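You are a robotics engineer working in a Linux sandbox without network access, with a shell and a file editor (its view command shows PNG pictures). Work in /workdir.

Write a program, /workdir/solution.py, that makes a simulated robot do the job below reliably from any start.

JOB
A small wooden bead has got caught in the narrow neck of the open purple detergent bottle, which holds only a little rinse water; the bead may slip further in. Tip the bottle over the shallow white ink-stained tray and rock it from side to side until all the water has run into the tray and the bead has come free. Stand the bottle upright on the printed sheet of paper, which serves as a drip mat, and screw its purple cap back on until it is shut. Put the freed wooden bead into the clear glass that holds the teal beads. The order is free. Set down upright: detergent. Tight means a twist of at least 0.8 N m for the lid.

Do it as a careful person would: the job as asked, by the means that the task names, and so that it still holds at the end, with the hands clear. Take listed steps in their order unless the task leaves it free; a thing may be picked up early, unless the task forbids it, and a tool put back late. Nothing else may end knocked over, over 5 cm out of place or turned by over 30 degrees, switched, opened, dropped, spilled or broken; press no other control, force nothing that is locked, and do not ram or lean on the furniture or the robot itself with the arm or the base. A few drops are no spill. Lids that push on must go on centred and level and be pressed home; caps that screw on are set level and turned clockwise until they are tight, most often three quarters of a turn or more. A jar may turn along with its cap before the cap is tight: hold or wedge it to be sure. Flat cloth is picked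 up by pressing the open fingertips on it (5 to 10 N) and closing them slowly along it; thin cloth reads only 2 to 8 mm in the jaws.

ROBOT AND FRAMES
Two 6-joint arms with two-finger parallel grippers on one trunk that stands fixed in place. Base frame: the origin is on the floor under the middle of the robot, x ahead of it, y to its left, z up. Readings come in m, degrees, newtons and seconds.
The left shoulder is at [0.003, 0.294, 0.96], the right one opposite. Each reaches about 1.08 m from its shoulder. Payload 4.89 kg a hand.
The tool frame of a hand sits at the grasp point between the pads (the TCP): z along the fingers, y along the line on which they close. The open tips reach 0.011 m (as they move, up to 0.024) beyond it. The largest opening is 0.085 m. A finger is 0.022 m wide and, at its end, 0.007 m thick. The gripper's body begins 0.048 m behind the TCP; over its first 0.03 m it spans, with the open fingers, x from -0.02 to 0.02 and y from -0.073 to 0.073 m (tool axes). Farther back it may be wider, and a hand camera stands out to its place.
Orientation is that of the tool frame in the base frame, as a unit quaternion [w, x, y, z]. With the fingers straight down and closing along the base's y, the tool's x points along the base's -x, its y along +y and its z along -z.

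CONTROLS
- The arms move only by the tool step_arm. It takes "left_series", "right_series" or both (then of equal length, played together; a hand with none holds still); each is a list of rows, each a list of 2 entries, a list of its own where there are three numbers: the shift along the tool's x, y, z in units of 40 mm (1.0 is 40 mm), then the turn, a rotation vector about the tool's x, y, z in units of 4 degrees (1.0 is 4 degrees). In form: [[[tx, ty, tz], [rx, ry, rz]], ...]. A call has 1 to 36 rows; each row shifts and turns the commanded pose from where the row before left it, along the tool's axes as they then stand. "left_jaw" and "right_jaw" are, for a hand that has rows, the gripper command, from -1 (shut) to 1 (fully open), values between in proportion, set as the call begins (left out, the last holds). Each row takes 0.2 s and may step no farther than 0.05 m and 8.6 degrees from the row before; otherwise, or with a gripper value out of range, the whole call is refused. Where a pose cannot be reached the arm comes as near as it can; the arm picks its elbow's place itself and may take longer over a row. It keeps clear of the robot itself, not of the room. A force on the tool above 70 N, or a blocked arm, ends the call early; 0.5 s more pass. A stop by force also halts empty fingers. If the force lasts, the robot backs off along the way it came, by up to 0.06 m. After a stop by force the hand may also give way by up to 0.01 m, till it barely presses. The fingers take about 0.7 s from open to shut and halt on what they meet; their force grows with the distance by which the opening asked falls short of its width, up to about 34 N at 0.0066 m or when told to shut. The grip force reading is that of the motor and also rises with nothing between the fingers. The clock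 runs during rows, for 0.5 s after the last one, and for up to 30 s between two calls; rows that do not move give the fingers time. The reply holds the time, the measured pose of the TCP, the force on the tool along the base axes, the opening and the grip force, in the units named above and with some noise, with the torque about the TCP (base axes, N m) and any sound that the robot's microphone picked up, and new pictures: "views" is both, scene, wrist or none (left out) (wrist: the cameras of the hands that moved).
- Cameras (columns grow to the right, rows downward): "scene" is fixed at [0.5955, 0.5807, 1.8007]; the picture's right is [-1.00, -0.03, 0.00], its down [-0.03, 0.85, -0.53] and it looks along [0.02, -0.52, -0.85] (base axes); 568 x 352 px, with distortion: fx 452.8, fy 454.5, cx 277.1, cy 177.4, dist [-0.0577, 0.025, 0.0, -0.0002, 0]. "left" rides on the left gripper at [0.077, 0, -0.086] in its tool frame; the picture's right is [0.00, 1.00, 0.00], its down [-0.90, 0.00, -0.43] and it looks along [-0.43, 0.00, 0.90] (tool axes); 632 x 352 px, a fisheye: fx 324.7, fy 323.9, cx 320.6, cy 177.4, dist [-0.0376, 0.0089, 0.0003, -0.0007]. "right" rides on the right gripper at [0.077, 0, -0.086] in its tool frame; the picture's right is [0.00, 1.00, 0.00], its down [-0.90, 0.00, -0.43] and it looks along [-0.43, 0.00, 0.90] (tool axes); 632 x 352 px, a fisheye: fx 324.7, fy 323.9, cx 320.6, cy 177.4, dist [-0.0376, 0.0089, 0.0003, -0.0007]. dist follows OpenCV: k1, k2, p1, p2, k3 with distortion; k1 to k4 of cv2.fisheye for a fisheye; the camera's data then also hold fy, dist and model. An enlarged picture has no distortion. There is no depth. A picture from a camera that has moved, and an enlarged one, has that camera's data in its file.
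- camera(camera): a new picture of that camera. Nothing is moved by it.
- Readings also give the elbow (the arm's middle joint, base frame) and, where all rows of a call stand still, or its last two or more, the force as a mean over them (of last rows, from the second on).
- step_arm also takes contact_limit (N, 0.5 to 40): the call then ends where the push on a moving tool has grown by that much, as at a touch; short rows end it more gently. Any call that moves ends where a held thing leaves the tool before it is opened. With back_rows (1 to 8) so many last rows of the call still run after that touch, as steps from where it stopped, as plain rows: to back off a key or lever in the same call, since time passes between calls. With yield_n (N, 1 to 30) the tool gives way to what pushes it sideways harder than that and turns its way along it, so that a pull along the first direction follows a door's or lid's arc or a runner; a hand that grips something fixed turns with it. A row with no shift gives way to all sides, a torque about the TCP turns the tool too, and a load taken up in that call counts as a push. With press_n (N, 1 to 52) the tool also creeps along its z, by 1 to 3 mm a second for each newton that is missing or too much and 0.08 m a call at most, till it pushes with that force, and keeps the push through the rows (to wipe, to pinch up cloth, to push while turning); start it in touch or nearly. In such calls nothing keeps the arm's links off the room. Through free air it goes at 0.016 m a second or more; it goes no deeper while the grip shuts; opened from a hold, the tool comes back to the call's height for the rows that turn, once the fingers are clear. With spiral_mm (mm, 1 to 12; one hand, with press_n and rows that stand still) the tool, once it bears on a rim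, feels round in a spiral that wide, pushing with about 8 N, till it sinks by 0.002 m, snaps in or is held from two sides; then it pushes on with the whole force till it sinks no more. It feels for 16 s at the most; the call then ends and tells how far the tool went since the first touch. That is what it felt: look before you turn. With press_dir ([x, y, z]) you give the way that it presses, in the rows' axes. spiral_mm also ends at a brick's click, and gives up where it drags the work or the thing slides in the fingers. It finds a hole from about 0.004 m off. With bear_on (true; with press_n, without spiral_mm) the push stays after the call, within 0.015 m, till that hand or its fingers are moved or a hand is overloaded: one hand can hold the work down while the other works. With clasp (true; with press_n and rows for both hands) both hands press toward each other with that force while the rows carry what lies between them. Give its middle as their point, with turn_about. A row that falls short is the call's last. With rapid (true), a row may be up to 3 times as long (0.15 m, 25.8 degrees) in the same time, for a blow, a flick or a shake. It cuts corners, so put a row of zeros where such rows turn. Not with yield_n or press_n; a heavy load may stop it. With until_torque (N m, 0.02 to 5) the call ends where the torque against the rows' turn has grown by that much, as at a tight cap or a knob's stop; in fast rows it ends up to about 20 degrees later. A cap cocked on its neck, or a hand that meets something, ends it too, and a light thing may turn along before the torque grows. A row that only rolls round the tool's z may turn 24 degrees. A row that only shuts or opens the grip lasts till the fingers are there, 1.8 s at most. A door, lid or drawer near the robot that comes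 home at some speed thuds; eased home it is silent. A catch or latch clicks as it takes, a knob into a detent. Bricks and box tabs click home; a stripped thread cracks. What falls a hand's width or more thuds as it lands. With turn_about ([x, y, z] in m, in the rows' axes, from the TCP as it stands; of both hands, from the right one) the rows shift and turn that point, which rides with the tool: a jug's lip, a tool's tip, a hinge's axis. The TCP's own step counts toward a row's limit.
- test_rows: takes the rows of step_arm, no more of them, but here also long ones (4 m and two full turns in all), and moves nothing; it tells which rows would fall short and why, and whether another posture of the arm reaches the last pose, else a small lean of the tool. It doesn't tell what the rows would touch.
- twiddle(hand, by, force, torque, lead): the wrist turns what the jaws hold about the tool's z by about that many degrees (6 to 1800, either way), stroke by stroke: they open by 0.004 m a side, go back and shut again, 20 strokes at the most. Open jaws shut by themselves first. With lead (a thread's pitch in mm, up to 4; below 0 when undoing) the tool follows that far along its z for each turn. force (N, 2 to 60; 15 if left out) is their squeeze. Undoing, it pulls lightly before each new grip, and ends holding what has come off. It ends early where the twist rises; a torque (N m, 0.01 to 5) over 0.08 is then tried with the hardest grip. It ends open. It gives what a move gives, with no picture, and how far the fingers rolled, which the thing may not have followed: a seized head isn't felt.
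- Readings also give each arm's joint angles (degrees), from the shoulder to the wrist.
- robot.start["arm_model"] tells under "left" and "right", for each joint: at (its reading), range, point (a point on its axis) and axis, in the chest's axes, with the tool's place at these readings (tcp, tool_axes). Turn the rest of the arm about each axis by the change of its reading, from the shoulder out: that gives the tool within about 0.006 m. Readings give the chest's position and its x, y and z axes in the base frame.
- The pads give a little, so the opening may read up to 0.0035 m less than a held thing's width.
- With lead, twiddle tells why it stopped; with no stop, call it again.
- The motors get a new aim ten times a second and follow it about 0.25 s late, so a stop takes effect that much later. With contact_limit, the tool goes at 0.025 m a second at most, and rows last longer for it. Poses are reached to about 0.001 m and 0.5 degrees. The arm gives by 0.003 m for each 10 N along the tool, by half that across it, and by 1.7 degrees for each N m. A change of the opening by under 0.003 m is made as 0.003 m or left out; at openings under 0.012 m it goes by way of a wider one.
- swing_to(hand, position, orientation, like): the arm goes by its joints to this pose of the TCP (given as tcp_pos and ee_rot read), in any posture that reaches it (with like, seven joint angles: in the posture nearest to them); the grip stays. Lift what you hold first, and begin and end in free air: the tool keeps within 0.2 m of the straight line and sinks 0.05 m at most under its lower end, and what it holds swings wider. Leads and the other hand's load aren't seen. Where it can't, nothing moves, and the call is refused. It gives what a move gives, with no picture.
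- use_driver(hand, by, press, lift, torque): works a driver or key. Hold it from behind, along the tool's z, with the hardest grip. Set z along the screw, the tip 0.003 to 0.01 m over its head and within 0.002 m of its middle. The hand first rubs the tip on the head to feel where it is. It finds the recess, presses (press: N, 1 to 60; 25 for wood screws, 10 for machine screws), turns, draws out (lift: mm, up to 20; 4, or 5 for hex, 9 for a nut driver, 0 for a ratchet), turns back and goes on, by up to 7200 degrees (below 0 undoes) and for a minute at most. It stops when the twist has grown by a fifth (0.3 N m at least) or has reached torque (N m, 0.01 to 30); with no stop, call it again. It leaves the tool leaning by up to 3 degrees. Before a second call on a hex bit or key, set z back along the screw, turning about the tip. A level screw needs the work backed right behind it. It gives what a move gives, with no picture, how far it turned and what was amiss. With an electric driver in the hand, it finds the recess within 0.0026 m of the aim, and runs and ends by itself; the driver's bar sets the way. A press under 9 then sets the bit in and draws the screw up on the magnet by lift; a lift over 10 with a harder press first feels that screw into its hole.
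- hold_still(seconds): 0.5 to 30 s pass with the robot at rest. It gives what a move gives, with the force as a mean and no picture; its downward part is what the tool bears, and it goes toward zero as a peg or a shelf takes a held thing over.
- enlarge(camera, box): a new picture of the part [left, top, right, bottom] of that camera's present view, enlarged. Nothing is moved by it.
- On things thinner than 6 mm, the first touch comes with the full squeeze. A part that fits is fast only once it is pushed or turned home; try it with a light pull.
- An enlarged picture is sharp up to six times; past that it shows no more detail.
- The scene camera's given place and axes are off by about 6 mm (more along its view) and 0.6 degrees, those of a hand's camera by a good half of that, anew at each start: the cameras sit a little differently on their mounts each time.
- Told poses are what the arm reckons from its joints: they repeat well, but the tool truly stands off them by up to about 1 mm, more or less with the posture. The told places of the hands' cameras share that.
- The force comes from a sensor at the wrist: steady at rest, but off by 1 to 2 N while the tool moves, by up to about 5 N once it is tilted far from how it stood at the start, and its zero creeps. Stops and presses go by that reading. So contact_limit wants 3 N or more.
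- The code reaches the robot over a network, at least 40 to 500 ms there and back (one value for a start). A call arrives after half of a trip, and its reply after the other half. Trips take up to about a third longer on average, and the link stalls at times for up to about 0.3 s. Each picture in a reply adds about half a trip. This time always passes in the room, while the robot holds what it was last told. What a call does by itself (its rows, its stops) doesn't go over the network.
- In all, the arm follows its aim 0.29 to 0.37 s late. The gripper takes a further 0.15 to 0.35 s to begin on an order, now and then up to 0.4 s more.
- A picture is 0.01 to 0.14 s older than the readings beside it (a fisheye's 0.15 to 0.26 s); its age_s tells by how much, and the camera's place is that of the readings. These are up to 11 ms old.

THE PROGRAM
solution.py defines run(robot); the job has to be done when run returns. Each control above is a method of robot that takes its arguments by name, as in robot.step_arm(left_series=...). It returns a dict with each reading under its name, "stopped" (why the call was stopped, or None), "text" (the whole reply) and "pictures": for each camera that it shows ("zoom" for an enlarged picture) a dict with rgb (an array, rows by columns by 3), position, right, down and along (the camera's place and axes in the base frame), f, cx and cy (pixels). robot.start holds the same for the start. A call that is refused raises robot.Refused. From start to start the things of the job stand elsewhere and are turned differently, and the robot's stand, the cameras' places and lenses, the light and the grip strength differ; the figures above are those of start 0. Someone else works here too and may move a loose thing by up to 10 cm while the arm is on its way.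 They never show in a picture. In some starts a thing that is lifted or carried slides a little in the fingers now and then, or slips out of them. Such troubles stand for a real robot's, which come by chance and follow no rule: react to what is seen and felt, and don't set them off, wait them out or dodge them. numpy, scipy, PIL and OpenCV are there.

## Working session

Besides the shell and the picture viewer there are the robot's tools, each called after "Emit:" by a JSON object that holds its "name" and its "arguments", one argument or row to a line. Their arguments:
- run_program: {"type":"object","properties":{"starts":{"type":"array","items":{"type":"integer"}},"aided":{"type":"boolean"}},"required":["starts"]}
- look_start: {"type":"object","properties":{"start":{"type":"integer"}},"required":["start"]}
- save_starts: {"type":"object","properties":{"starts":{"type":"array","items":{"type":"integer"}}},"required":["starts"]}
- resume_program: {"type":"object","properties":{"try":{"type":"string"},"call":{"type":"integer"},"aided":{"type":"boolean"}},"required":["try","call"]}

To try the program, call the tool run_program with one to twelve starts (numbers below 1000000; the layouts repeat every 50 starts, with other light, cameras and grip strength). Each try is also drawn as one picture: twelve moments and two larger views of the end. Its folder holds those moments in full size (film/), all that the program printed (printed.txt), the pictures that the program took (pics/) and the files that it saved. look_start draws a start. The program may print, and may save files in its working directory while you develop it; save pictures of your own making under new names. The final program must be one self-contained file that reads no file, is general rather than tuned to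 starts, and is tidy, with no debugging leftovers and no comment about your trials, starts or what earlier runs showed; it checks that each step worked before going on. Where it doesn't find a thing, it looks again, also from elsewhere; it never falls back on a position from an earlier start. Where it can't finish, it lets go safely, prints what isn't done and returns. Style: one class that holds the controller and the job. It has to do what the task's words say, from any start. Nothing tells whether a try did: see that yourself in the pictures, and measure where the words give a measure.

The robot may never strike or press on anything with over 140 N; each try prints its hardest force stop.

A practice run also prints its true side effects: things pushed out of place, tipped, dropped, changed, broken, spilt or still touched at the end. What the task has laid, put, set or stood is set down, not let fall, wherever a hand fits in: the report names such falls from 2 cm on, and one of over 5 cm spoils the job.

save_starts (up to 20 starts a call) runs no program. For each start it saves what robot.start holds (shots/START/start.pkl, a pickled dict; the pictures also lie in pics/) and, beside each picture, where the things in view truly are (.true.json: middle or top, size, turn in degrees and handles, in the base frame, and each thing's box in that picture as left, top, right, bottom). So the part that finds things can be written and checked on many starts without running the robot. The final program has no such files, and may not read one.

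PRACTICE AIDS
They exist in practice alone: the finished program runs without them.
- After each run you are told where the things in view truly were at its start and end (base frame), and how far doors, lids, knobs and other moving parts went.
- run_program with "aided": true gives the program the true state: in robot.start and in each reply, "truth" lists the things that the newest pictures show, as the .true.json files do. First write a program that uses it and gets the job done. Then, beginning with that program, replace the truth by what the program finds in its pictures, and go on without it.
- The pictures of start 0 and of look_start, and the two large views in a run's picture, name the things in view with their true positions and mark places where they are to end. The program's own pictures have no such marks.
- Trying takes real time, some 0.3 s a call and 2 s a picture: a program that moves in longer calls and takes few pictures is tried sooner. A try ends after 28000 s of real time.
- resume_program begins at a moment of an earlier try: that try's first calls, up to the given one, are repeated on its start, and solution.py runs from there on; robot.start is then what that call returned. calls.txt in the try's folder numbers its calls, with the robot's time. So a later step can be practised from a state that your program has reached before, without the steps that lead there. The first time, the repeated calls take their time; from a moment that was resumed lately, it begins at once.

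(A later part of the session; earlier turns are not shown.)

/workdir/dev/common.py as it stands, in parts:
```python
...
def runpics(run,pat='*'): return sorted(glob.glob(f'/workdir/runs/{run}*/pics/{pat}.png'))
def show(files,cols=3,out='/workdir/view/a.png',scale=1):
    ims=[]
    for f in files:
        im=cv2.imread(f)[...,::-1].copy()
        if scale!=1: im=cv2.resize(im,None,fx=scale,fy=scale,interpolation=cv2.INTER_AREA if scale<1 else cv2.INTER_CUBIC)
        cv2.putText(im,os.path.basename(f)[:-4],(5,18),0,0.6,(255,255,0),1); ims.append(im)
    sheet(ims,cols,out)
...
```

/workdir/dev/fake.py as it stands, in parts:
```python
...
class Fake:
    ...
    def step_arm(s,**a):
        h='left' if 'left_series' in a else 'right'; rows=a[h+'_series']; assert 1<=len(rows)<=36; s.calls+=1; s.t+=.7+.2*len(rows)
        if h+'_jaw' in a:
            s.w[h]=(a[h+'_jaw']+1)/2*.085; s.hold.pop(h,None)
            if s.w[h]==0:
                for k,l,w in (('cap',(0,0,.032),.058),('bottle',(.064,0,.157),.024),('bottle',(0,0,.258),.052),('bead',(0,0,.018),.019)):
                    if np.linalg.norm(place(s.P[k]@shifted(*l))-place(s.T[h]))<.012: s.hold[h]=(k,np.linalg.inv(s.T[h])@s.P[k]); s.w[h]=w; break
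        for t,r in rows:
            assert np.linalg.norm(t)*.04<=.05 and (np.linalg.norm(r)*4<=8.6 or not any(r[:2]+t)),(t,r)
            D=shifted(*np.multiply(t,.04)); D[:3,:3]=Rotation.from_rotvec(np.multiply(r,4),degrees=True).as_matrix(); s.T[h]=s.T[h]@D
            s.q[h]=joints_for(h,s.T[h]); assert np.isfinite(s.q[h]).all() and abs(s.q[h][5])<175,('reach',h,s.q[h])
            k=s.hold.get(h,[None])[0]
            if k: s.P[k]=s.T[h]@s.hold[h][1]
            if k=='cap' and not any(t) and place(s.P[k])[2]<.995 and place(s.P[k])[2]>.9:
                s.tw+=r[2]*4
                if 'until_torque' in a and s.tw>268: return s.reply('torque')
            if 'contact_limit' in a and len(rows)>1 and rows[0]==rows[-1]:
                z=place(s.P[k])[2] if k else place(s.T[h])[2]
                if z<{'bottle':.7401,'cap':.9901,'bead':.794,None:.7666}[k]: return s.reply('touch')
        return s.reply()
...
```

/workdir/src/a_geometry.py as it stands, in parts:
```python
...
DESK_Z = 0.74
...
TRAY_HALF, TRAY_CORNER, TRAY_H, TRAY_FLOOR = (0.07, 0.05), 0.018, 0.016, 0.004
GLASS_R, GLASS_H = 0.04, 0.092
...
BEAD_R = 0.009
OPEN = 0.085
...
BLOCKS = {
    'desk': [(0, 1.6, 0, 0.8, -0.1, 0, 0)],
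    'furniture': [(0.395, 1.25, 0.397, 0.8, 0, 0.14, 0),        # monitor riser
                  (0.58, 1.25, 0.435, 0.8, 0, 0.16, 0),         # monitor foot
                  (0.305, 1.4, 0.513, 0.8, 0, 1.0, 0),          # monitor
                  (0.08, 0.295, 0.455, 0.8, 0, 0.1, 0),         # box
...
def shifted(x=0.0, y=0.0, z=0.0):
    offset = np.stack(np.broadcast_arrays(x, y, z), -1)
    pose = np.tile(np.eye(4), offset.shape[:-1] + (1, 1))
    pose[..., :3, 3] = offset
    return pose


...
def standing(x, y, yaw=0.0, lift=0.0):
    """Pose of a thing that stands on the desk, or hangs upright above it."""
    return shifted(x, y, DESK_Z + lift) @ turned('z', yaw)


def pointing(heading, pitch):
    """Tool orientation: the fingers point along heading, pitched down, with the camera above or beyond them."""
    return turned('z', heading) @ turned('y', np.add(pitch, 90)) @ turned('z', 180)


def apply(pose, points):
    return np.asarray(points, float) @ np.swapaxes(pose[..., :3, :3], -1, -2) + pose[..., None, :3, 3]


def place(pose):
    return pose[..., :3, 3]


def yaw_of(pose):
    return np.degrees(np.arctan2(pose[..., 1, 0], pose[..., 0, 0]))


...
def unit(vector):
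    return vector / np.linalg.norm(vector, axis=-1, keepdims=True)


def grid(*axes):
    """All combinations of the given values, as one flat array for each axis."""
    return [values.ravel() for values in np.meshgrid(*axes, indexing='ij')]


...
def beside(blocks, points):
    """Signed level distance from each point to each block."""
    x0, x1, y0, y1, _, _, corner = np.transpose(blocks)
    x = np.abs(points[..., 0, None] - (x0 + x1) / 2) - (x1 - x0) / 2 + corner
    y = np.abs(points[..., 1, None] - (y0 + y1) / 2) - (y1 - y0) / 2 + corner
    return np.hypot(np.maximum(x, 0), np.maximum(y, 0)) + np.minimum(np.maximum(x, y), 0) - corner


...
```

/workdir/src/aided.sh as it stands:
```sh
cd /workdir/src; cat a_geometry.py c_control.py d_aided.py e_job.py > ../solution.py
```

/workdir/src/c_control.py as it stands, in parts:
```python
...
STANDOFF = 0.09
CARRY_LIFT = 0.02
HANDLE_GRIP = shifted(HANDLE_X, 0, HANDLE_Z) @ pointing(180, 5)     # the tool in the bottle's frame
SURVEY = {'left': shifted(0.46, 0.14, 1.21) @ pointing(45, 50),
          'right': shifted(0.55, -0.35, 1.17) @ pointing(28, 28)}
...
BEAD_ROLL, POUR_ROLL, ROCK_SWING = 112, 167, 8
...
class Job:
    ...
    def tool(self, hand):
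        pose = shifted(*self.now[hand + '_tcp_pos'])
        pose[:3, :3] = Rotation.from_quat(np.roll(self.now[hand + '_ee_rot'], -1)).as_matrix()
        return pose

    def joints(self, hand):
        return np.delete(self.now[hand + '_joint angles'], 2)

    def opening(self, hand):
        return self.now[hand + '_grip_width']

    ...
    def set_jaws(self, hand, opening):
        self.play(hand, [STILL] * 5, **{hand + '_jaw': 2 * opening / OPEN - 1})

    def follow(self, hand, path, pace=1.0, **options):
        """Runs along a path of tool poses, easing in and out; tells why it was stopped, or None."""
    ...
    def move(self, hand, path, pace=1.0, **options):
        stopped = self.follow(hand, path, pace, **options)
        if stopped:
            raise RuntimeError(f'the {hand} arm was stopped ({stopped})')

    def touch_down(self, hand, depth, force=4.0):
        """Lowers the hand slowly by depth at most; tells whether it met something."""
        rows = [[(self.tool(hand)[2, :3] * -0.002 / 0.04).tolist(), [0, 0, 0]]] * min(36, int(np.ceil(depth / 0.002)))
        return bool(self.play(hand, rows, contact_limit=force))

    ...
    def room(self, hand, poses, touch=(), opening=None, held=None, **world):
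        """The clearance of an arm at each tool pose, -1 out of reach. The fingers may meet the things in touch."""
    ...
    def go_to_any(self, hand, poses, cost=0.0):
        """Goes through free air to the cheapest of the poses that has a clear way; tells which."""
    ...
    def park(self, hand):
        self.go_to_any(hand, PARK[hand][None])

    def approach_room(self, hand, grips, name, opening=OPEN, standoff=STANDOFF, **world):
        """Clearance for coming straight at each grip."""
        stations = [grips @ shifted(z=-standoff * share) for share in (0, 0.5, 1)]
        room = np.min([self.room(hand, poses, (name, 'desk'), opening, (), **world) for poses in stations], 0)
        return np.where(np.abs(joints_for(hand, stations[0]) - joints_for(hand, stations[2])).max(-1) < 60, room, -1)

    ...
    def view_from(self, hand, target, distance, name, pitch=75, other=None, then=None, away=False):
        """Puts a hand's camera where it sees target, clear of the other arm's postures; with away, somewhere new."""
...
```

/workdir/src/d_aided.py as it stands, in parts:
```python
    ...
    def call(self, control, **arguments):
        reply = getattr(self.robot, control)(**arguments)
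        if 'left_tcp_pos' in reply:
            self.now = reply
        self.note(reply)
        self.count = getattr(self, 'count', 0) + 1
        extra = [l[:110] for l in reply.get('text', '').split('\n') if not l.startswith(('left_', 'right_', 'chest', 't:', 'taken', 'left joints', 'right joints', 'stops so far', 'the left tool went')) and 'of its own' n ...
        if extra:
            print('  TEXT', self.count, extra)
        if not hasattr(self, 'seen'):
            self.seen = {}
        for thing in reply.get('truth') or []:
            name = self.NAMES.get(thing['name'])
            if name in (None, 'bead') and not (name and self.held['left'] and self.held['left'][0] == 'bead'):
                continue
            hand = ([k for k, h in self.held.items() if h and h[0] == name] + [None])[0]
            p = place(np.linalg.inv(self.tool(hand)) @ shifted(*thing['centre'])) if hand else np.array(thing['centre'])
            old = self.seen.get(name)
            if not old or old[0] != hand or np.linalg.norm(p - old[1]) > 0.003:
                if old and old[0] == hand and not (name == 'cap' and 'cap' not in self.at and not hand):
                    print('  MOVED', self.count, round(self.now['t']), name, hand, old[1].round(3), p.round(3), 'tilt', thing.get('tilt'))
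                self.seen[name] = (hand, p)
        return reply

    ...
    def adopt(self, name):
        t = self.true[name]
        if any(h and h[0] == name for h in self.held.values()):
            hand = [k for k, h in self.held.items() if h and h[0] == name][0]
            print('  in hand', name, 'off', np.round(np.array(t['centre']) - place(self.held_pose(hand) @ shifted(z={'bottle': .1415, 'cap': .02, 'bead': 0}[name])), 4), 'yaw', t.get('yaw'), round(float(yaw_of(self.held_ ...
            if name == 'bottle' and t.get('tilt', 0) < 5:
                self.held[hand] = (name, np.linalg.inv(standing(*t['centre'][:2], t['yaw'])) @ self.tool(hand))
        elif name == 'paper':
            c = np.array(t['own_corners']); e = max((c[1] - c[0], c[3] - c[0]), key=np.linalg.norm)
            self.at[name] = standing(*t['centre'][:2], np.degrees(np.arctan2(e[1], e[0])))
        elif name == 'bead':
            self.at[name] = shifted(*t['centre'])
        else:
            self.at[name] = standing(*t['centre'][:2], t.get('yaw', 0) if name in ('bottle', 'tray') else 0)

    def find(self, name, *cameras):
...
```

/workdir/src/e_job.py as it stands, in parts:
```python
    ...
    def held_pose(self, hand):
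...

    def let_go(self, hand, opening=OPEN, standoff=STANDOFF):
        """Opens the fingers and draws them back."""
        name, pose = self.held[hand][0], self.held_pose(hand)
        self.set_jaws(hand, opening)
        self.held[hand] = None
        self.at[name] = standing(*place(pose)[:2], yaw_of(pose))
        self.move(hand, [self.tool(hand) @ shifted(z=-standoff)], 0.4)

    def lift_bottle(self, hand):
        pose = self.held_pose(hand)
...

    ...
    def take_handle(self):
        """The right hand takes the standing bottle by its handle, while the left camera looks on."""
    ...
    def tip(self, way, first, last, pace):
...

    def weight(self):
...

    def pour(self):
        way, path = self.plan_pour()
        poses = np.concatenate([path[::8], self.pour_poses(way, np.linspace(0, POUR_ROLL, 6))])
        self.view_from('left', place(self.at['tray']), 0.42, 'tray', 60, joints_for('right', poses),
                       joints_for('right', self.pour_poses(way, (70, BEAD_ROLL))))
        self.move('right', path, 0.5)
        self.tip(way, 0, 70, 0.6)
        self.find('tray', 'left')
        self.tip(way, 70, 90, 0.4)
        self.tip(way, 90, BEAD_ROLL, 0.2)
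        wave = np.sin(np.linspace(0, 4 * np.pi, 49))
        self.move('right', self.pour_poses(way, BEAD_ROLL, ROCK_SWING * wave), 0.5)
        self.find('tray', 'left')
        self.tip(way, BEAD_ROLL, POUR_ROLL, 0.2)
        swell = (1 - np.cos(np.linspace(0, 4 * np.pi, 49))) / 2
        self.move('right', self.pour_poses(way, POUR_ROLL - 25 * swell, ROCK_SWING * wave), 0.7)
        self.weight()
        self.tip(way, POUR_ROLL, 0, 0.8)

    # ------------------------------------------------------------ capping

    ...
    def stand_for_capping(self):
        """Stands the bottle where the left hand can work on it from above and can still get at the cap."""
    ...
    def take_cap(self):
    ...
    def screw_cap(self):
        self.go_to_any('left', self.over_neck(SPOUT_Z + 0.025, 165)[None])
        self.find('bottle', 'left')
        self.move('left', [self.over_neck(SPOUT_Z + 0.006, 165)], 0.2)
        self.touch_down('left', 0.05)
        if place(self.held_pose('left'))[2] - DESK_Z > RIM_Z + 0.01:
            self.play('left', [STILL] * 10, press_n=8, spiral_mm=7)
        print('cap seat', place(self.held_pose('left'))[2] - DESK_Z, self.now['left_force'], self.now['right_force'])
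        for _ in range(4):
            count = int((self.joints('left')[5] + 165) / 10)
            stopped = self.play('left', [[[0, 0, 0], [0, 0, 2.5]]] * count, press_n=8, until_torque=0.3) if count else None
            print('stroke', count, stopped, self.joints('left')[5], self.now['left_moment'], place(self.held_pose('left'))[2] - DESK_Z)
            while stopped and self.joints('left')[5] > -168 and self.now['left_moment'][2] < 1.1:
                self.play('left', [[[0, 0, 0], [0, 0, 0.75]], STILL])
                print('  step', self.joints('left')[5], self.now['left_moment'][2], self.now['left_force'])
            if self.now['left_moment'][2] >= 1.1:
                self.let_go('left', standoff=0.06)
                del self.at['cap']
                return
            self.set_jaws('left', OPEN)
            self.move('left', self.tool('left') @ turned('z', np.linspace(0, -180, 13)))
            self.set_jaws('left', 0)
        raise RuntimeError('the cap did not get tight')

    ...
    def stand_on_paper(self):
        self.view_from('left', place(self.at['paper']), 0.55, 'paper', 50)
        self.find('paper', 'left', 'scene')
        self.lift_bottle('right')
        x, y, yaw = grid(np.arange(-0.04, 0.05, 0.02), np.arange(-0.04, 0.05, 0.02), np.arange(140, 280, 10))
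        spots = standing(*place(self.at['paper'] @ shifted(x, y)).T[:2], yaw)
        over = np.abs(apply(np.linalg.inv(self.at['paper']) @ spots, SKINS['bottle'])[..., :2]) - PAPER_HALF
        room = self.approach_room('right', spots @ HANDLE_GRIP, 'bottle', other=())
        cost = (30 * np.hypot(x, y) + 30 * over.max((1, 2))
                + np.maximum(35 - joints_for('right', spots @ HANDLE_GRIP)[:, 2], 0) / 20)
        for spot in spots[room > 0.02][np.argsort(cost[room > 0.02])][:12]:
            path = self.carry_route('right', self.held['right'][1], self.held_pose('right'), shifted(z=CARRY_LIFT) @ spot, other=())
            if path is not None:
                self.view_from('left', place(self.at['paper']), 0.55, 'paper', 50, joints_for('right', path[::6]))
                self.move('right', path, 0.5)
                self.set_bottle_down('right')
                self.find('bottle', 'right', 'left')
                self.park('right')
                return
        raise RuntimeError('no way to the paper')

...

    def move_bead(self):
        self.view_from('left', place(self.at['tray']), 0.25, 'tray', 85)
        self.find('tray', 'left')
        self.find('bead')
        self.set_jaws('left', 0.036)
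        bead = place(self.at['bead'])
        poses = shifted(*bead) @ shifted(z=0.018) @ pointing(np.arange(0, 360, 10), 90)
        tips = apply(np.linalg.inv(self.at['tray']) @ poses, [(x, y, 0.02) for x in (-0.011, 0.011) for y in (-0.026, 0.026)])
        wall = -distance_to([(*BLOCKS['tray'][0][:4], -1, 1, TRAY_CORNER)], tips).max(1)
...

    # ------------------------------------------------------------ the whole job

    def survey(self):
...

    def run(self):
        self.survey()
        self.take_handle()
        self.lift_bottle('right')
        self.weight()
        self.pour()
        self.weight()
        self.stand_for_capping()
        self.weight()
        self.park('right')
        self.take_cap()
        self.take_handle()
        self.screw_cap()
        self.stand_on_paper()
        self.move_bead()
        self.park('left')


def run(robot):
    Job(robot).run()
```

Emit:
{"name": "run_program", "arguments": {
  "starts": [7,18,3,21],
  "aided": true
}}

```text
start 7: the program crashed; ended at 321 s after 112 calls; force stops 0; side effects: none; picture: runs/018_start7/film.png
truly, at the start (base frame, m): laundry detergent middle [0.882, -0.009, 0.881], turned 45.0 degrees; mixing tray middle [0.754, 0.378, 0.748], turned -8.0 degrees; paper sheet middle [1.047, -0.177, 0.74], its own corners [[0.87, -0.187, 0.74], [1.012, -0.35, 0.74], [1.223, -0.167, 0.74], [1.081, -0.004, 0.74]], 100% lying open; wooden bead middle [0.875, -0.016, 0.99], turned -46.0 degrees; bead jar middle [0.549, 0.309, 0.786], turned -26.0 degrees
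truly, at the end (base frame, m): laundry detergent middle [1.05, -0.187, 0.882], turned -148.0 degrees; mixing tray middle [0.754, 0.377, 0.748], turned -8.0 degrees; paper sheet middle [1.048, -0.176, 0.74], its own corners [[0.872, -0.187, 0.74], [1.014, -0.35, 0.74], [1.224, -0.166, 0.74], [1.082, -0.003, 0.74]], 100% lying open; wooden bead middle [0.705, 0.411, 0.753], turned 61.0 degrees; bead jar middle [0.549, 0.309, 0.786], turned -26.0 degrees; keepsake box lid middle [0.856, 0.629, 0.828], turned -42.0 degrees; keepsake box middle [0.856, 0.629, 0.79], turned -42.0 degrees; cassette tape middle [0.332, 0.643, 0.765], turned -33.0 degrees
ilt 0
  TEXT 80 ['stopped in row 22 (left hand): the force on the tool changed by as much as was asked; the commanded pose now l']
cap seat 0.24949908971211998 [0.2, -0.9, 0.2] [1.4, -0.6, 0.9]
  MOVED 81 253 bottle right [-0.011  0.001  0.065] [-0.01  -0.004  0.063] tilt 0
stroke 33 stopped in row 27 (left hand): the torque grew by the amount asked; the commanded pose is now the measured one -86.6 [0.12, 0.38, -0.78] 0.24699894307973858
  step -87.7 -0.02 [-3.2, 1.0, 1.2]
  step -90.1 0.41 [-1.4, -0.8, 0.3]
  MOVED 84 256 bottle right [-0.01  -0.004  0.063] [-0.01   0.002  0.063] tilt 0
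  step -92.9 0.65 [1.0, -2.5, -0.7]
  MOVED 85 258 bottle right [-0.01   0.002  0.063] [-0.01   0.006  0.063] tilt 1
  step -95.7 0.83 [1.9, -5.3, -0.8]
  step -98.2 0.98 [2.6, -7.4, -0.6]
  step -100.8 1.09 [3.1, -7.8, 0.9]
  MOVED 88 261 bottle right [-0.01   0.006  0.063] [-0.011  0.01   0.061] tilt 1
  step -103.8 1.17 [3.6, -9.1, 0.7]
  TEXT 89 ["left hand out of reach, approached as far as the arm can: row 1 (row 1: the arm can't take that pose from this"]
  MOVED 89 264 cap left [0.    0.    0.011] [-0.003  0.003  0.012] tilt 0
  TEXT 97 ['stopped in row 12 (right hand): the force on the tool changed by as much as was asked; the commanded pose now ']
bead [0.705, 0.411, 0.753] in tray [-0.053  0.026  0.013]
bead [0.705 0.411 0.753] wall -0.004142909113496927
  TEXT 109 ['stopped in row 3 (left hand): the force on the tool changed by as much as was asked; the commanded pose now li']
touch [0.7053 0.4105 0.779 ]
bead width 0.0
  TEXT 112 ['stopped in row 4 (left hand): the held thing left the tool; the commanded pose is now the measured one']
Traceback (most recent call last):
  File "solution.py", line 847, in run
    Job(robot).run()
    ~~~~~~~~~~~~~~^^
  File "solution.py", line 842, in run
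    self.move_bead()
    ~~~~~~~~~~~~~~^^
  File "solution.py", line 802, in move_bead
    self.move('left', [shifted(z=0.04) @ self.tool('left')], 0.3)
    ~~~~~~~~~^^^^^^^^^^^^^^^^^^^^^^^^^^^^^^^^^^^^^^^^^^^^^^^^^^^^
  File "solution.py", line 302, in move
    raise RuntimeError(f'the {hand} arm was stopped ({stopped})')
RuntimeError: the left arm was stopped (stopped in row 4 (left hand): the held thing left the tool; the commanded pose is now the measured one)

start 18: the program ran to its end; ended at 311 s after 112 calls; force stops 0; side effects: none; picture: runs/018_start18/film.png
truly, at the start (base frame, m): laundry detergent middle [0.931, 0.069, 0.881], turned -126.0 degrees; mixing tray middle [0.581, 0.11, 0.748], turned -165.0 degrees; paper sheet middle [1.011, -0.212, 0.74], its own corners [[0.835, -0.222, 0.74], [0.977, -0.385, 0.74], [1.187, -0.202, 0.74], [1.046, -0.039, 0.74]], 100% lying open; wooden bead middle [0.936, 0.077, 0.99], turned 144.0 degrees; bead jar middle [0.473, 0.262, 0.786], turned 155.0 degrees; lid middle [0.686, -0.021, 0.76], turned -45.0 degrees
truly, at the end (base frame, m): laundry detergent middle [1.016, -0.224, 0.882], turned -151.0 degrees; mixing tray middle [0.581, 0.11, 0.748], turned -165.0 degrees; paper sheet middle [1.011, -0.212, 0.74], its own corners [[0.835, -0.222, 0.74], [0.977, -0.385, 0.74], [1.187, -0.202, 0.74], [1.045, -0.039, 0.74]], 100% lying open; wooden bead middle [0.464, 0.25, 0.767], turned -37.0 degrees; bead jar middle [0.473, 0.262, 0.786], turned 155.0 degrees
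weight 34 [-5.11, -5.08]
bead [0.617, 0.091, 0.887] in tray [-0.03   0.028  0.147]
bead [0.544, 0.079, 0.753] in tray [0.044 0.02  0.013]
weight 98 [-5.35, -5.37]
weight 112 [-5.33, -5.31]
  TEXT 35 ['stopped in row 13 (right hand): the force on the tool changed by as much as was asked; the commanded pose now ']
weight 131 [-6.33, -6.36]
  in hand bottle off [-0.0009 -0.0001 -0.0005] yaw -120.0 -120 tilt 0
  TEXT 64 ['stopped in row 22 (left hand): the force on the tool changed by as much as was asked; the commanded pose now l']
cap seat 0.2497023529921536 [0.2, -0.8, 2.2] [2.3, 6.2, 6.5]
stroke 33 stopped in row 27 (left hand): the torque grew by the amount asked; the commanded pose is now the measured one -85.6 [0.12, 0.17, -0.64] 0.24680082553291816
  step -87.2 0.18 [-3.3, -1.2, 1.9]
  step -89.2 0.57 [-0.6, -2.0, 0.3]
  MOVED 68 209 bottle right [-0.011 -0.     0.064] [-0.01   0.003  0.063] tilt 0
  step -92.0 0.77 [1.7, -4.5, -0.9]
  step -94.7 0.88 [3.3, -5.8, -0.4]
  MOVED 70 212 bottle right [-0.01   0.003  0.063] [-0.01   0.007  0.062] tilt 1
  step -97.8 0.92 [3.5, -6.8, 0.1]
  step -100.5 0.96 [2.9, -5.8, 1.9]
  step -103.4 1.06 [4.7, -6.9, 1.1]
  step -106.7 0.9 [5.3, -5.9, 1.5]
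  MOVED 74 217 bottle right [-0.01   0.007  0.062] [-0.011  0.012  0.061] tilt 2
  step -109.5 1.08 [5.6, -7.5, -0.1]
  MOVED 75 218 cap left [-0.    -0.     0.012] [-0.004 -0.     0.012] tilt 2
  step -112.7 0.87 [6.6, -3.9, 1.6]
  step -115.6 1.01 [7.5, -4.8, -0.3]
  step -118.2 1.15 [9.0, -6.3, -0.1]
  TEXT 78 ["left hand out of reach, approached as far as the arm can: row 1 (row 1: the arm can't take that pose from this"]
  MOVED 78 224 cap left [-0.004 -0.     0.012] [-0.007  0.004  0.013] tilt 1
  TEXT 87 ['stopped in row 13 (right hand): the force on the tool changed by as much as was asked; the commanded pose now ']
bead [0.544, 0.079, 0.753] in tray [0.044 0.02  0.013]
bead [0.544 0.079 0.753] wall 0.0027728287332225154
  TEXT 99 ['stopped in row 5 (left hand): the force on the tool changed by as much as was asked; the commanded pose now li']
touch [0.5436 0.0793 0.7729]
bead width 0.0163
  TEXT 107 ['stopped in row 10 (left hand): the force on the tool changed by as much as was asked; the commanded pose now l']
in glass [0.4738 0.2623 0.8114]
  MOVED 109 304 bead left [-0.    -0.     0.025] [ 0.014 -0.006  0.047] tilt 67

start 3: the program ran to its end; ended at 378 s after 124 calls; force stops 0; side effects: none; picture: runs/018_start3/film.png
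truly, at the start (base frame, m): laundry detergent middle [0.9, 0.013, 0.881], turned -26.0 degrees; mixing tray middle [0.735, 0.176, 0.748], turned -39.0 degrees; paper sheet middle [1.011, -0.212, 0.74], its own corners [[0.835, -0.222, 0.74], [0.977, -0.385, 0.74], [1.187, -0.202, 0.74], [1.046, -0.039, 0.74]], 100% lying open; wooden bead middle [0.891, 0.018, 0.99], turned -116.0 degrees; bead jar middle [0.566, 0.125, 0.786], turned 161.0 degrees
truly, at the end (base frame, m): laundry detergent middle [1.014, -0.221, 0.882], turned -148.0 degrees; mixing tray middle [0.735, 0.176, 0.748], turned -39.0 degrees; paper sheet middle [1.011, -0.212, 0.74], its own corners [[0.835, -0.222, 0.74], [0.976, -0.385, 0.74], [1.187, -0.202, 0.74], [1.045, -0.039, 0.74]], 100% lying open; wooden bead middle [0.569, 0.125, 0.766], turned 74.0 degrees; bead jar middle [0.566, 0.125, 0.786], turned 162.0 degrees
  TEXT 17 ['stopped in row 12 (left hand): the force on the tool changed by as much as was asked; the commanded pose now l']
weight 83 [0.62, 0.63]
bead [0.693, 0.186, 0.925] in tray [-0.039 -0.019  0.185]
bead [0.704, 0.199, 0.752] in tray [-0.039 -0.002  0.012]
weight 149 [-0.63, -0.61]
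weight 165 [-1.02, -1.02]
  TEXT 50 ['stopped in row 12 (right hand): the force on the tool changed by as much as was asked; the commanded pose now ']
weight 184 [-1.01, -1.01]
  in hand bottle off [-0.0001 -0.0001  0.0005] yaw -136.0 -136 tilt 0
  TEXT 80 ['stopped in row 22 (left hand): the force on the tool changed by as much as was asked; the commanded pose now l']
cap seat 0.24970486205912135 [0.7, -0.6, 1.4] [0.2, -1.9, 2.5]
stroke 32 stopped in row 27 (left hand): the torque grew by the amount asked; the commanded pose is now the measured one -85.7 [0.05, 0.17, -0.73] 0.2473016747424831
  step -87.0 0.07 [-2.4, 0.5, 1.2]
  step -89.5 0.56 [-0.2, -2.7, 1.1]
  MOVED 84 279 bottle right [-0.011  0.     0.065] [-0.011  0.003  0.063] tilt 1
  step -92.1 0.76 [0.4, -4.9, 1.0]
  step -95.0 0.85 [1.8, -5.6, 0.7]
  step -97.8 0.95 [1.8, -6.8, 0.1]
  MOVED 87 283 bottle right [-0.011  0.003  0.063] [-0.011  0.007  0.062] tilt 1
  step -100.8 1.02 [2.9, -6.7, 2.2]
  step -103.8 1.08 [3.0, -8.7, 2.3]
  step -106.6 1.17 [4.1, -8.7, 2.4]
  TEXT 90 ["left hand out of reach, approached as far as the arm can: row 1 (row 1: the arm can't take that pose from this"]
  MOVED 90 289 cap left [-0.     0.     0.012] [-0.004  0.004  0.013] tilt 1
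  TEXT 99 ['stopped in row 12 (right hand): the force on the tool changed by as much as was asked; the commanded pose now ']
bead [0.704, 0.199, 0.752] in tray [-0.039 -0.002  0.012]
bead [0.704 0.199 0.752] wall 0.01998201898659792
  TEXT 111 ['stopped in row 8 (left hand): the force on the tool changed by as much as was asked; the commanded pose now li']
touch [0.704  0.199  0.7667]
bead width 0.0173
  TEXT 119 ['stopped in row 10 (left hand): the force on the tool changed by as much as was asked; the commanded pose now l']
in glass [0.5665 0.1246 0.8119]
  MOVED 121 369 bead left [ 0.   -0.    0.02] [-0.001  0.002  0.049] tilt 1

start 21: the program crashed; ended at 210 s after 65 calls; force stops 0; side effects: none; picture: runs/018_start21/film.png
truly, at the start (base frame, m): laundry detergent middle [0.827, -0.08, 0.881], turned -97.0 degrees; mixing tray middle [0.836, 0.187, 0.748], turned -71.0 degrees; paper sheet middle [1.011, -0.212, 0.74], its own corners [[0.835, -0.222, 0.74], [0.977, -0.385, 0.74], [1.187, -0.202, 0.74], [1.046, -0.039, 0.74]], 100% lying open; wooden bead middle [0.829, -0.07, 0.99], turned 173.0 degrees; bead jar middle [0.583, 0.378, 0.786], turned -27.0 degrees
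truly, at the end (base frame, m): laundry detergent middle [0.673, 0.268, 0.881], turned -136.0 degrees; mixing tray middle [0.836, 0.187, 0.748], turned -71.0 degrees; paper sheet middle [1.011, -0.212, 0.74], its own corners [[0.835, -0.222, 0.74], [0.977, -0.385, 0.74], [1.187, -0.202, 0.74], [1.046, -0.039, 0.74]], 100% lying open; wooden bead middle [0.805, 0.206, 0.753], turned 43.0 degrees; bead jar middle [0.583, 0.378, 0.786], turned -27.0 degrees; lid middle [0.692, 0.168, 0.76], turned 67.0 degrees
  TEXT 15 ['stopped in row 13 (left hand): the force on the tool changed by as much as was asked; the commanded pose now l']
weight 76 [1.71, 1.72]
  MOVED 31 96 bottle right [-0.01  -0.     0.065] [-0.012 -0.003  0.064] tilt 70
bead [0.844, 0.145, 0.879] in tray [ 0.042 -0.006  0.139]
  MOVED 34 106 bottle right [-0.012 -0.003  0.064] [-0.01  -0.007  0.064] tilt 112
bead [0.805, 0.206, 0.753] in tray [-0.028 -0.023  0.013]
weight 141 [1.88, 1.87]
  MOVED 44 153 bottle right [-0.01  -0.007  0.064] [-0.014 -0.009  0.063] tilt 3
weight 157 [1.77, 1.73]
  MOVED 47 163 bottle right [-0.014 -0.009  0.063] [-0.019 -0.009  0.061] tilt 7
  TEXT 48 ['stopped in row 6 (right hand): the force on the tool changed by as much as was asked; the commanded pose now l']
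  MOVED 49 168 bottle right [-0.019 -0.009  0.061] [-0.027 -0.016  0.051] tilt 0
weight 175 [-0.6, -0.55]
  TEXT 65 ['heard: thud', 'stopped in row 12 (left hand): the held thing left the tool; the commanded pose is now the measured one']
  MOVED 65 210 cap left [ 0.    -0.     0.011] [-0.087  0.042  0.206] tilt 177
Traceback (most recent call last):
  File "solution.py", line 847, in run
    Job(robot).run()
    ~~~~~~~~~~~~~~^^
  File "solution.py", line 839, in run
    self.take_handle()
    ~~~~~~~~~~~~~~~~^^
  File "solution.py", line 600, in take_handle
    self.view_from('left', place(self.at['bottle'] @ shifted(z=0.15)), 0.36, 'bottle', 70,
    ~~~~~~~~~~~~~~^^^^^^^^^^^^^^^^^^^^^^^^^^^^^^^^^^^^^^^^^^^^^^^^^^^^^^^^^^^^^^^^^^^^^^^^
  File "solution.py", line 429, in view_from
    self.go_to_any(hand, poses[clear], cost[clear])
    ~~~~~~~~~~~~~~^^^^^^^^^^^^^^^^^^^^^^^^^^^^^^^^^
  File "solution.py", line 390, in go_to_any
    self.move(hand, path, 0.6 if self.held[hand] else 1.0)
    ~~~~~~~~~^^^^^^^^^^^^^^^^^^^^^^^^^^^^^^^^^^^^^^^^^^^^^
  File "solution.py", line 302, in move
    raise RuntimeError(f'the {hand} arm was stopped ({stopped})')
RuntimeError: the left arm was stopped (stopped in row 12 (left hand): the held thing left the tool; the commanded pose is now the measured one)
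```

View /workdir/runs/018_start21/film.png

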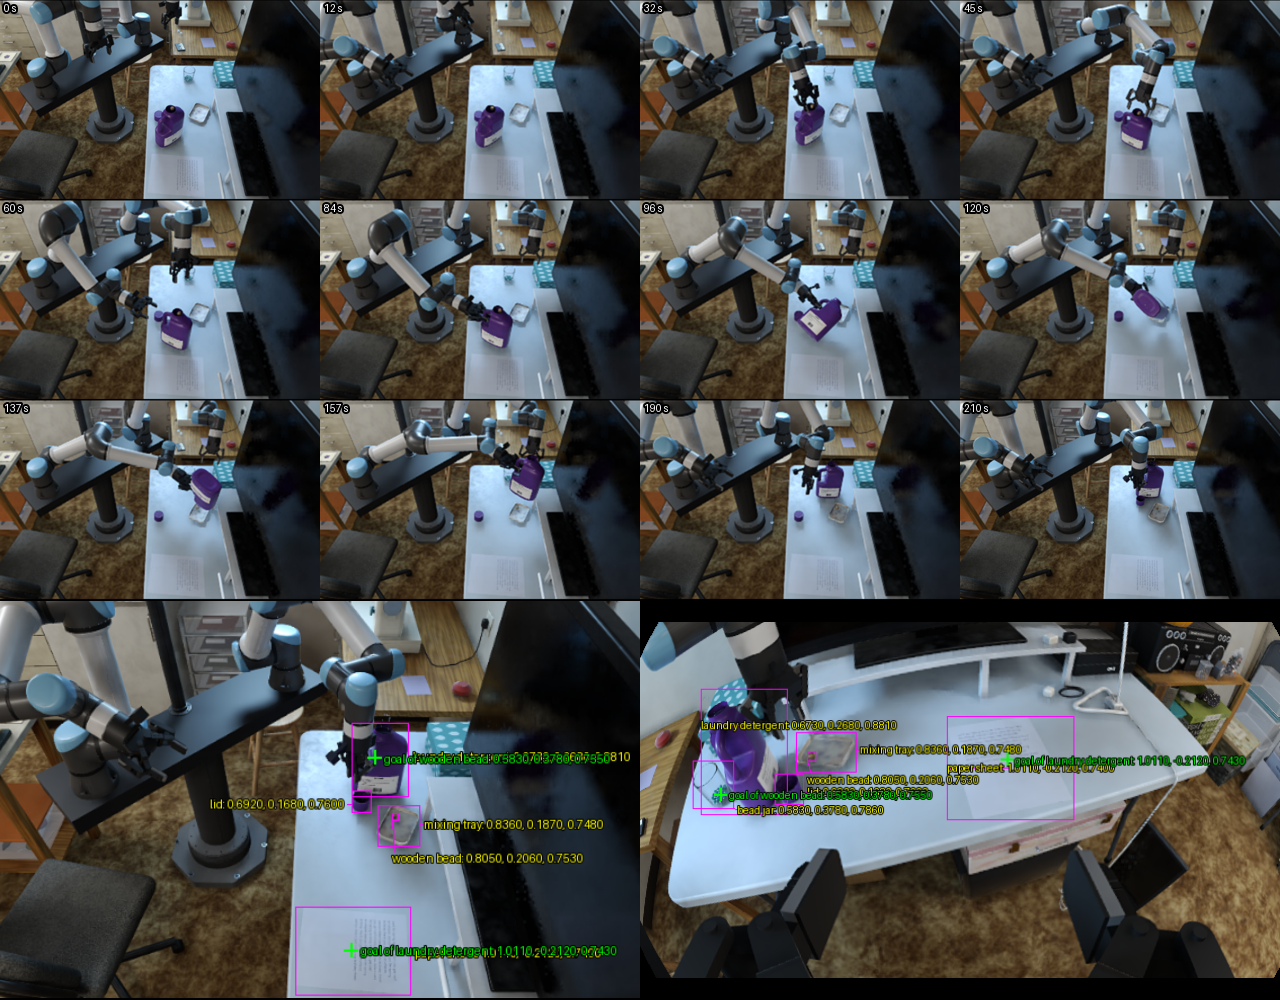

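```bash
cd /workdir; tail -12 runs/018_start21/calls.txt | tr '\n' ';'; sed -n 24,50p runs/018_start21/calls.txt | tr '\n' ';'; ls runs/018_start21 runs/018_start21/pics | grep -v json | tr '\n' ' '; cd dev; python3 -c "
from common import *
f=[x for x in runpics('018_start21','*left') if '000_' not in x]; g=runpics('018_start7','*left'); h=runpics('018_start18','*left'); show(f[-6:]+g[-2:]+h[-4:-3],3,scale=0.95)"
```

```text
54 183.0 s step_arm;55 190.5 s step_arm;56 190.8 s camera;57 193.3 s step_arm;58 193.9 s camera;59 194.4 s camera;60 197.2 s step_arm;61 200.2 s step_arm;62 202.9 s step_arm;63 205.9 s step_arm;64 206.3 s camera;65 209.9 s step_arm;24 67.0 s step_arm;25 70.1 s step_arm;26 72.6 s step_arm;27 74.5 s hold_still;28 76.4 s hold_still;29 83.6 s step_arm;30 89.9 s step_arm;31 96.0 s step_arm;32 96.4 s camera;33 100.0 s step_arm;34 106.0 s step_arm;35 112.5 s step_arm;36 112.9 s camera;37 120.2 s step_arm;38 127.3 s step_arm;39 132.4 s step_arm;40 137.5 s step_arm;41 139.4 s hold_still;42 141.3 s hold_still;43 147.1 s step_arm;44 152.9 s step_arm;45 154.7 s hold_still;46 156.7 s hold_still;47 163.0 s step_arm;48 165.0 s step_arm;49 168.0 s step_arm;50 171.0 s step_arm;runs/018_start21: calls.txt film film.png log.pkl pics printed.txt solution.py  runs/018_start21/pics: 000_left.png 000_right.png 000_scene.png 004_left.png 005_right.png 011_left.png 012_right.png 030_right.png 031_left.png 046_left.png 052_left.png 080_left.png 082_left.png 083_right.png 089_left.png 
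```

View /workdir/view/a.png

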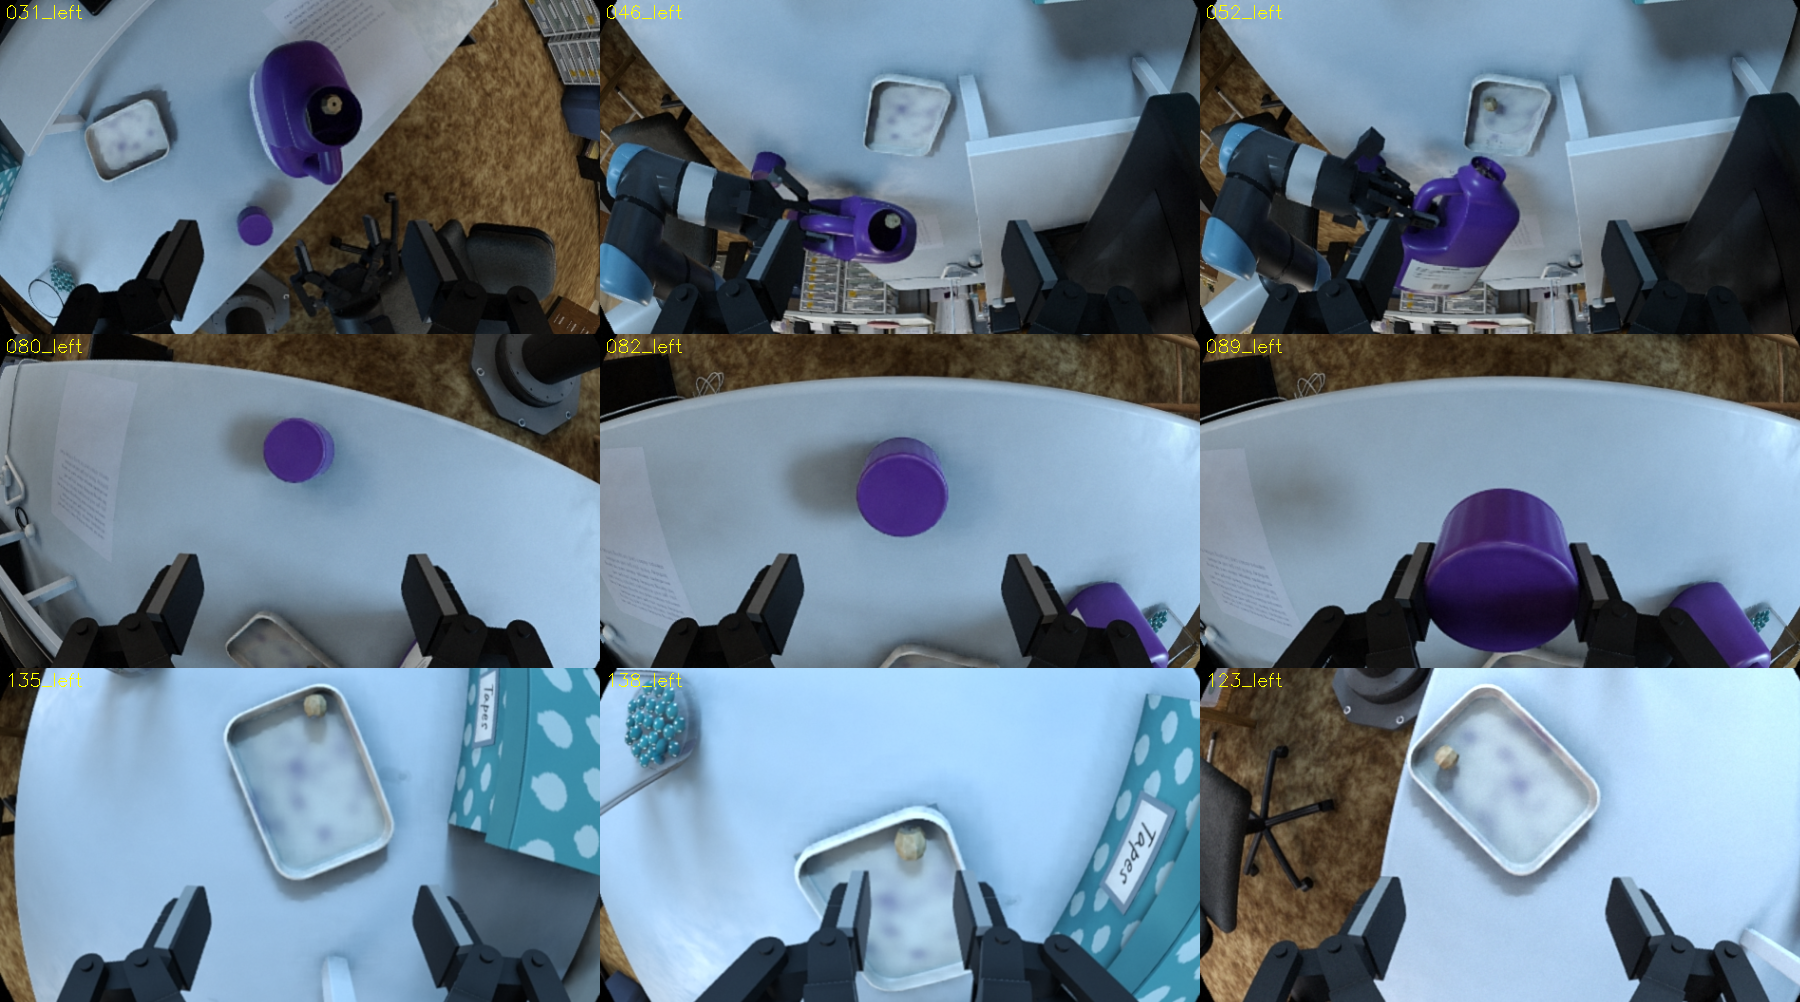

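```bash
cd /workdir/src; python3 - <<'E'
s=open('e_job.py').read()
a=s.index("    def move_bead"); b=s.index("    # ------------------------------------------------------------ the whole job")
s=s[:a]+'''    def bead_grips(self):
        """Tool poses from above round the bead, and how far their fingertips stay from the tray's wall."""
        heading, aside = grid(np.arange(0, 360, 10), (0, -0.005, 0.005))
        poses = self.at['bead'] @ pointing(heading, 90) @ shifted(aside, 0, -0.016)
        tips = [(x, y, 0.02) for x in (-0.011, 0.011) for y in (-BEAD_OPENING / 2 - 0.006, BEAD_OPENING / 2 + 0.006)]
        outside = beside(BLOCKS['tray'], apply(np.linalg.inv(self.at['tray']) @ poses, tips))[..., 0]
        in_tray = place(self.at['bead'])[2] > DESK_Z + BEAD_R + TRAY_FLOOR / 2
        return poses, (-outside if in_tray else outside).min(1) - 0.3 * np.abs(aside)

    def take_bead(self):
        self.set_jaws('left', BEAD_OPENING)
        for _ in range(6):
            self.view_from('left', place(self.at['tray']), 0.25, 'tray', 85)
            self.find('tray', 'left')
            self.find('bead')
            poses, wall = self.bead_grips()
            clear = self.approach_room('left', poses, 'tray', BEAD_OPENING, 0.05) > 0.008
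            cost = 400 * np.maximum(0.014 - wall[clear], 0)
            grip = np.linalg.inv(self.at['bead']) @ poses[clear][self.go_to_any('left', poses[clear] @ shifted(z=-0.05), cost)]
            self.find('bead', 'left')
            goal = self.at['bead'] @ grip
            self.move('left', [goal @ shifted(z=-0.05), goal @ shifted(z=-0.014)], 0.3)
            self.touch_down('left', 0.025, 3)
            short = place(self.tool('left'))[2] - (place(self.at['bead'])[2] - BEAD_R + FINGER_REACH)
            self.move('left', [shifted(z=0.004 if short < 0.002 else 0.0013) @ self.tool('left')], 0.2)
            self.set_jaws('left', 0)
            print('bead wall', wall[clear].max().round(4), 'short', short.round(4), 'width', self.opening('left'))
            if self.opening('left') > 0.008 and short > 0.005:
                inward = unit((place(self.at['tray']) - place(self.at['bead'])) * (1, 1, 0))
                self.follow('left', [shifted(*0.03 * inward + (0, 0, 0.001)) @ self.tool('left')], 0.1)
            elif self.opening('left') > 0.012:
                self.held['left'] = ('bead', np.linalg.inv(self.at['bead']) @ self.tool('left'))
                self.move('left', [shifted(z=0.04) @ self.tool('left')], 0.3)
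                return
            self.set_jaws('left', BEAD_OPENING)
            self.move('left', [shifted(z=0.05) @ self.tool('left')], 0.3)
        raise RuntimeError('could not pick up the bead')

    def move_bead(self):
        self.take_bead()
        self.find('glass', 'right')
        poses = self.at['glass'] @ shifted(z=GLASS_H + 0.05) @ pointing(np.arange(0, 360, 15), 90)
        good = np.minimum(self.room('left', poses), self.room('left', poses @ shifted(z=0.07), ('glass',))) > 0.015
        self.go_to_any('left', poses[good])
        self.find('glass', 'left')
        pose = self.tool('left')
        pose[:2, 3] = place(self.at['glass'])[:2]
        self.move('left', [pose, pose @ shifted(z=0.055)], 0.3)
        self.touch_down('left', 0.04, 3)
        self.move('left', [shifted(z=0.003) @ self.tool('left')], 0.2)
        self.let_go('left', 0.025, 0.12)
        self.find('bead', 'left')

'''+s[b:]
a=s.index("    def run(self):"); b=s.index("def run(robot)")
s=s[:a]+'''    def run(self):
        self.survey()
        self.take_handle()
        self.lift_bottle('right')
        self.pour()
        self.stand_for_capping()
        self.park('right')
        try:
            self.take_cap()
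            self.take_handle()
            self.screw_cap()
        except RuntimeError as error:
            print('FAILED', error)
            self.held['left'] = None
            self.set_jaws('left', OPEN)
            self.move('left', [shifted(z=0.05) @ self.tool('left')])
            self.find('cap', 'left', 'right')
            print(self.true['cap'])
            if not self.held['right']:
                self.take_handle()
        self.stand_on_paper()
        self.move_bead()
        self.park('left')


'''+s[b:]
s=s.replace("        self.weight()\n","")
s=s.replace("        self.tip(way, 0, 70, 0.6)\n        self.find('tray', 'left')","        self.tip(way, 0, 70, 0.6)\n        self.find('tray', 'left', 'right')")
s=s.replace("        self.find('tray', 'left')\n        self.tip(way, BEAD_ROLL","        self.find('tray', 'left', 'right')\n        self.tip(way, BEAD_ROLL")
s=s.replace("        self.tip(way, POUR_ROLL, 0, 0.8)\n","        self.tip(way, POUR_ROLL, 0, 0.8)\n        self.find('bottle', 'left', 'right')\n")
s=s.replace("                print('  step', self.joints('left')[5], self.now['left_moment'][2], self.now['left_force'])\n","")
s=s.replace("            print('stroke', count, stopped, self.joints('left')[5], self.now['left_moment'], place(self.held_pose('left'))[2] - DESK_Z)\n","")
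s=s.replace("[2] < 1.1:","[2] < 1.0:").replace("[2] >= 1.1:\n","[2] >= 1.0:\n                print('tight', self.joints('left')[5], self.now['left_moment'][2])\n")
s=s.replace("self.find('paper', 'left', 'scene')","self.find('paper', 'left', 'scene', 'right')")
open('e_job.py','w').write(s)
s=open('c_control.py').read()
s=s.replace("CARRY_LIFT = 0.02\n","CARRY_LIFT = 0.02\nBEAD_OPENING, FINGER_REACH = 0.034, 0.0228\n")
open('c_control.py','w').write(s)
s=open('d_aided.py').read()
s=s.replace("and 'grew by the' not in l and l]","and 'grew by the' not in l and 'as much as was asked' not in l and l]")
s=s.replace("if old and old[0] == hand and not (name == 'cap' and 'cap' not in self.at and not hand):","if old and old[0] == hand and not (name == 'cap' and 'cap' not in self.at and not hand) and abs(self.now['left_moment'][2]) < 0.3:")
s=s.replace("""            print('  in hand', name, 'off', np.round(np.array(t['centre']) - place(self.held_pose(hand) @ shifted(z={'bottle': .1415, 'cap': .02, 'bead': 0}[name])), 4), 'yaw', t.get('yaw'), round(float(yaw_of(self.held_pose(hand)))), 'tilt', t.get('tilt'))
""","")
s=s.replace("name, pose = self.held[hand][0]","name, pose = self.held[hand][0]")
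s=s.replace("""            if name == 'bottle' and t.get('tilt', 0) < 5:
                self.held[hand] = (name, np.linalg.inv(standing(*t['centre'][:2], t['yaw'])) @ self.tool(hand))
""","""            if name == 'bottle' and t.get('tilt', 0) < 15:
                self.held[hand] = (name, np.linalg.inv(standing(*t['centre'][:2], t['yaw'], t['centre'][2] - 0.8815)) @ self.tool(hand))
""")
open('d_aided.py','w').write(s)
E
cd ../dev; sed -i "s/('bead',(0,0,.018),.019)/('bead',(0,0,.018),.019)/" fake.py; python3 fake.py 0 3; rm -f log.pkl; sh ../src/aided.sh
```

```text
0 ok cpu 3.5 simt 295 calls 85 ['turn 33->-165 0.26', 'pour 60 -1 12 [0.059 0.051 0.043]']
1 ok cpu 3.8 simt 284 calls 84 ['turn 161->-149 0.01', 'pour 10 1 3 [0.059 0.052 0.043]']
2 ok cpu 3.1 simt 297 calls 86 ['turn -42->-165 0.03', 'pour 70 -1 12 [0.059 0.051 0.043]']
```

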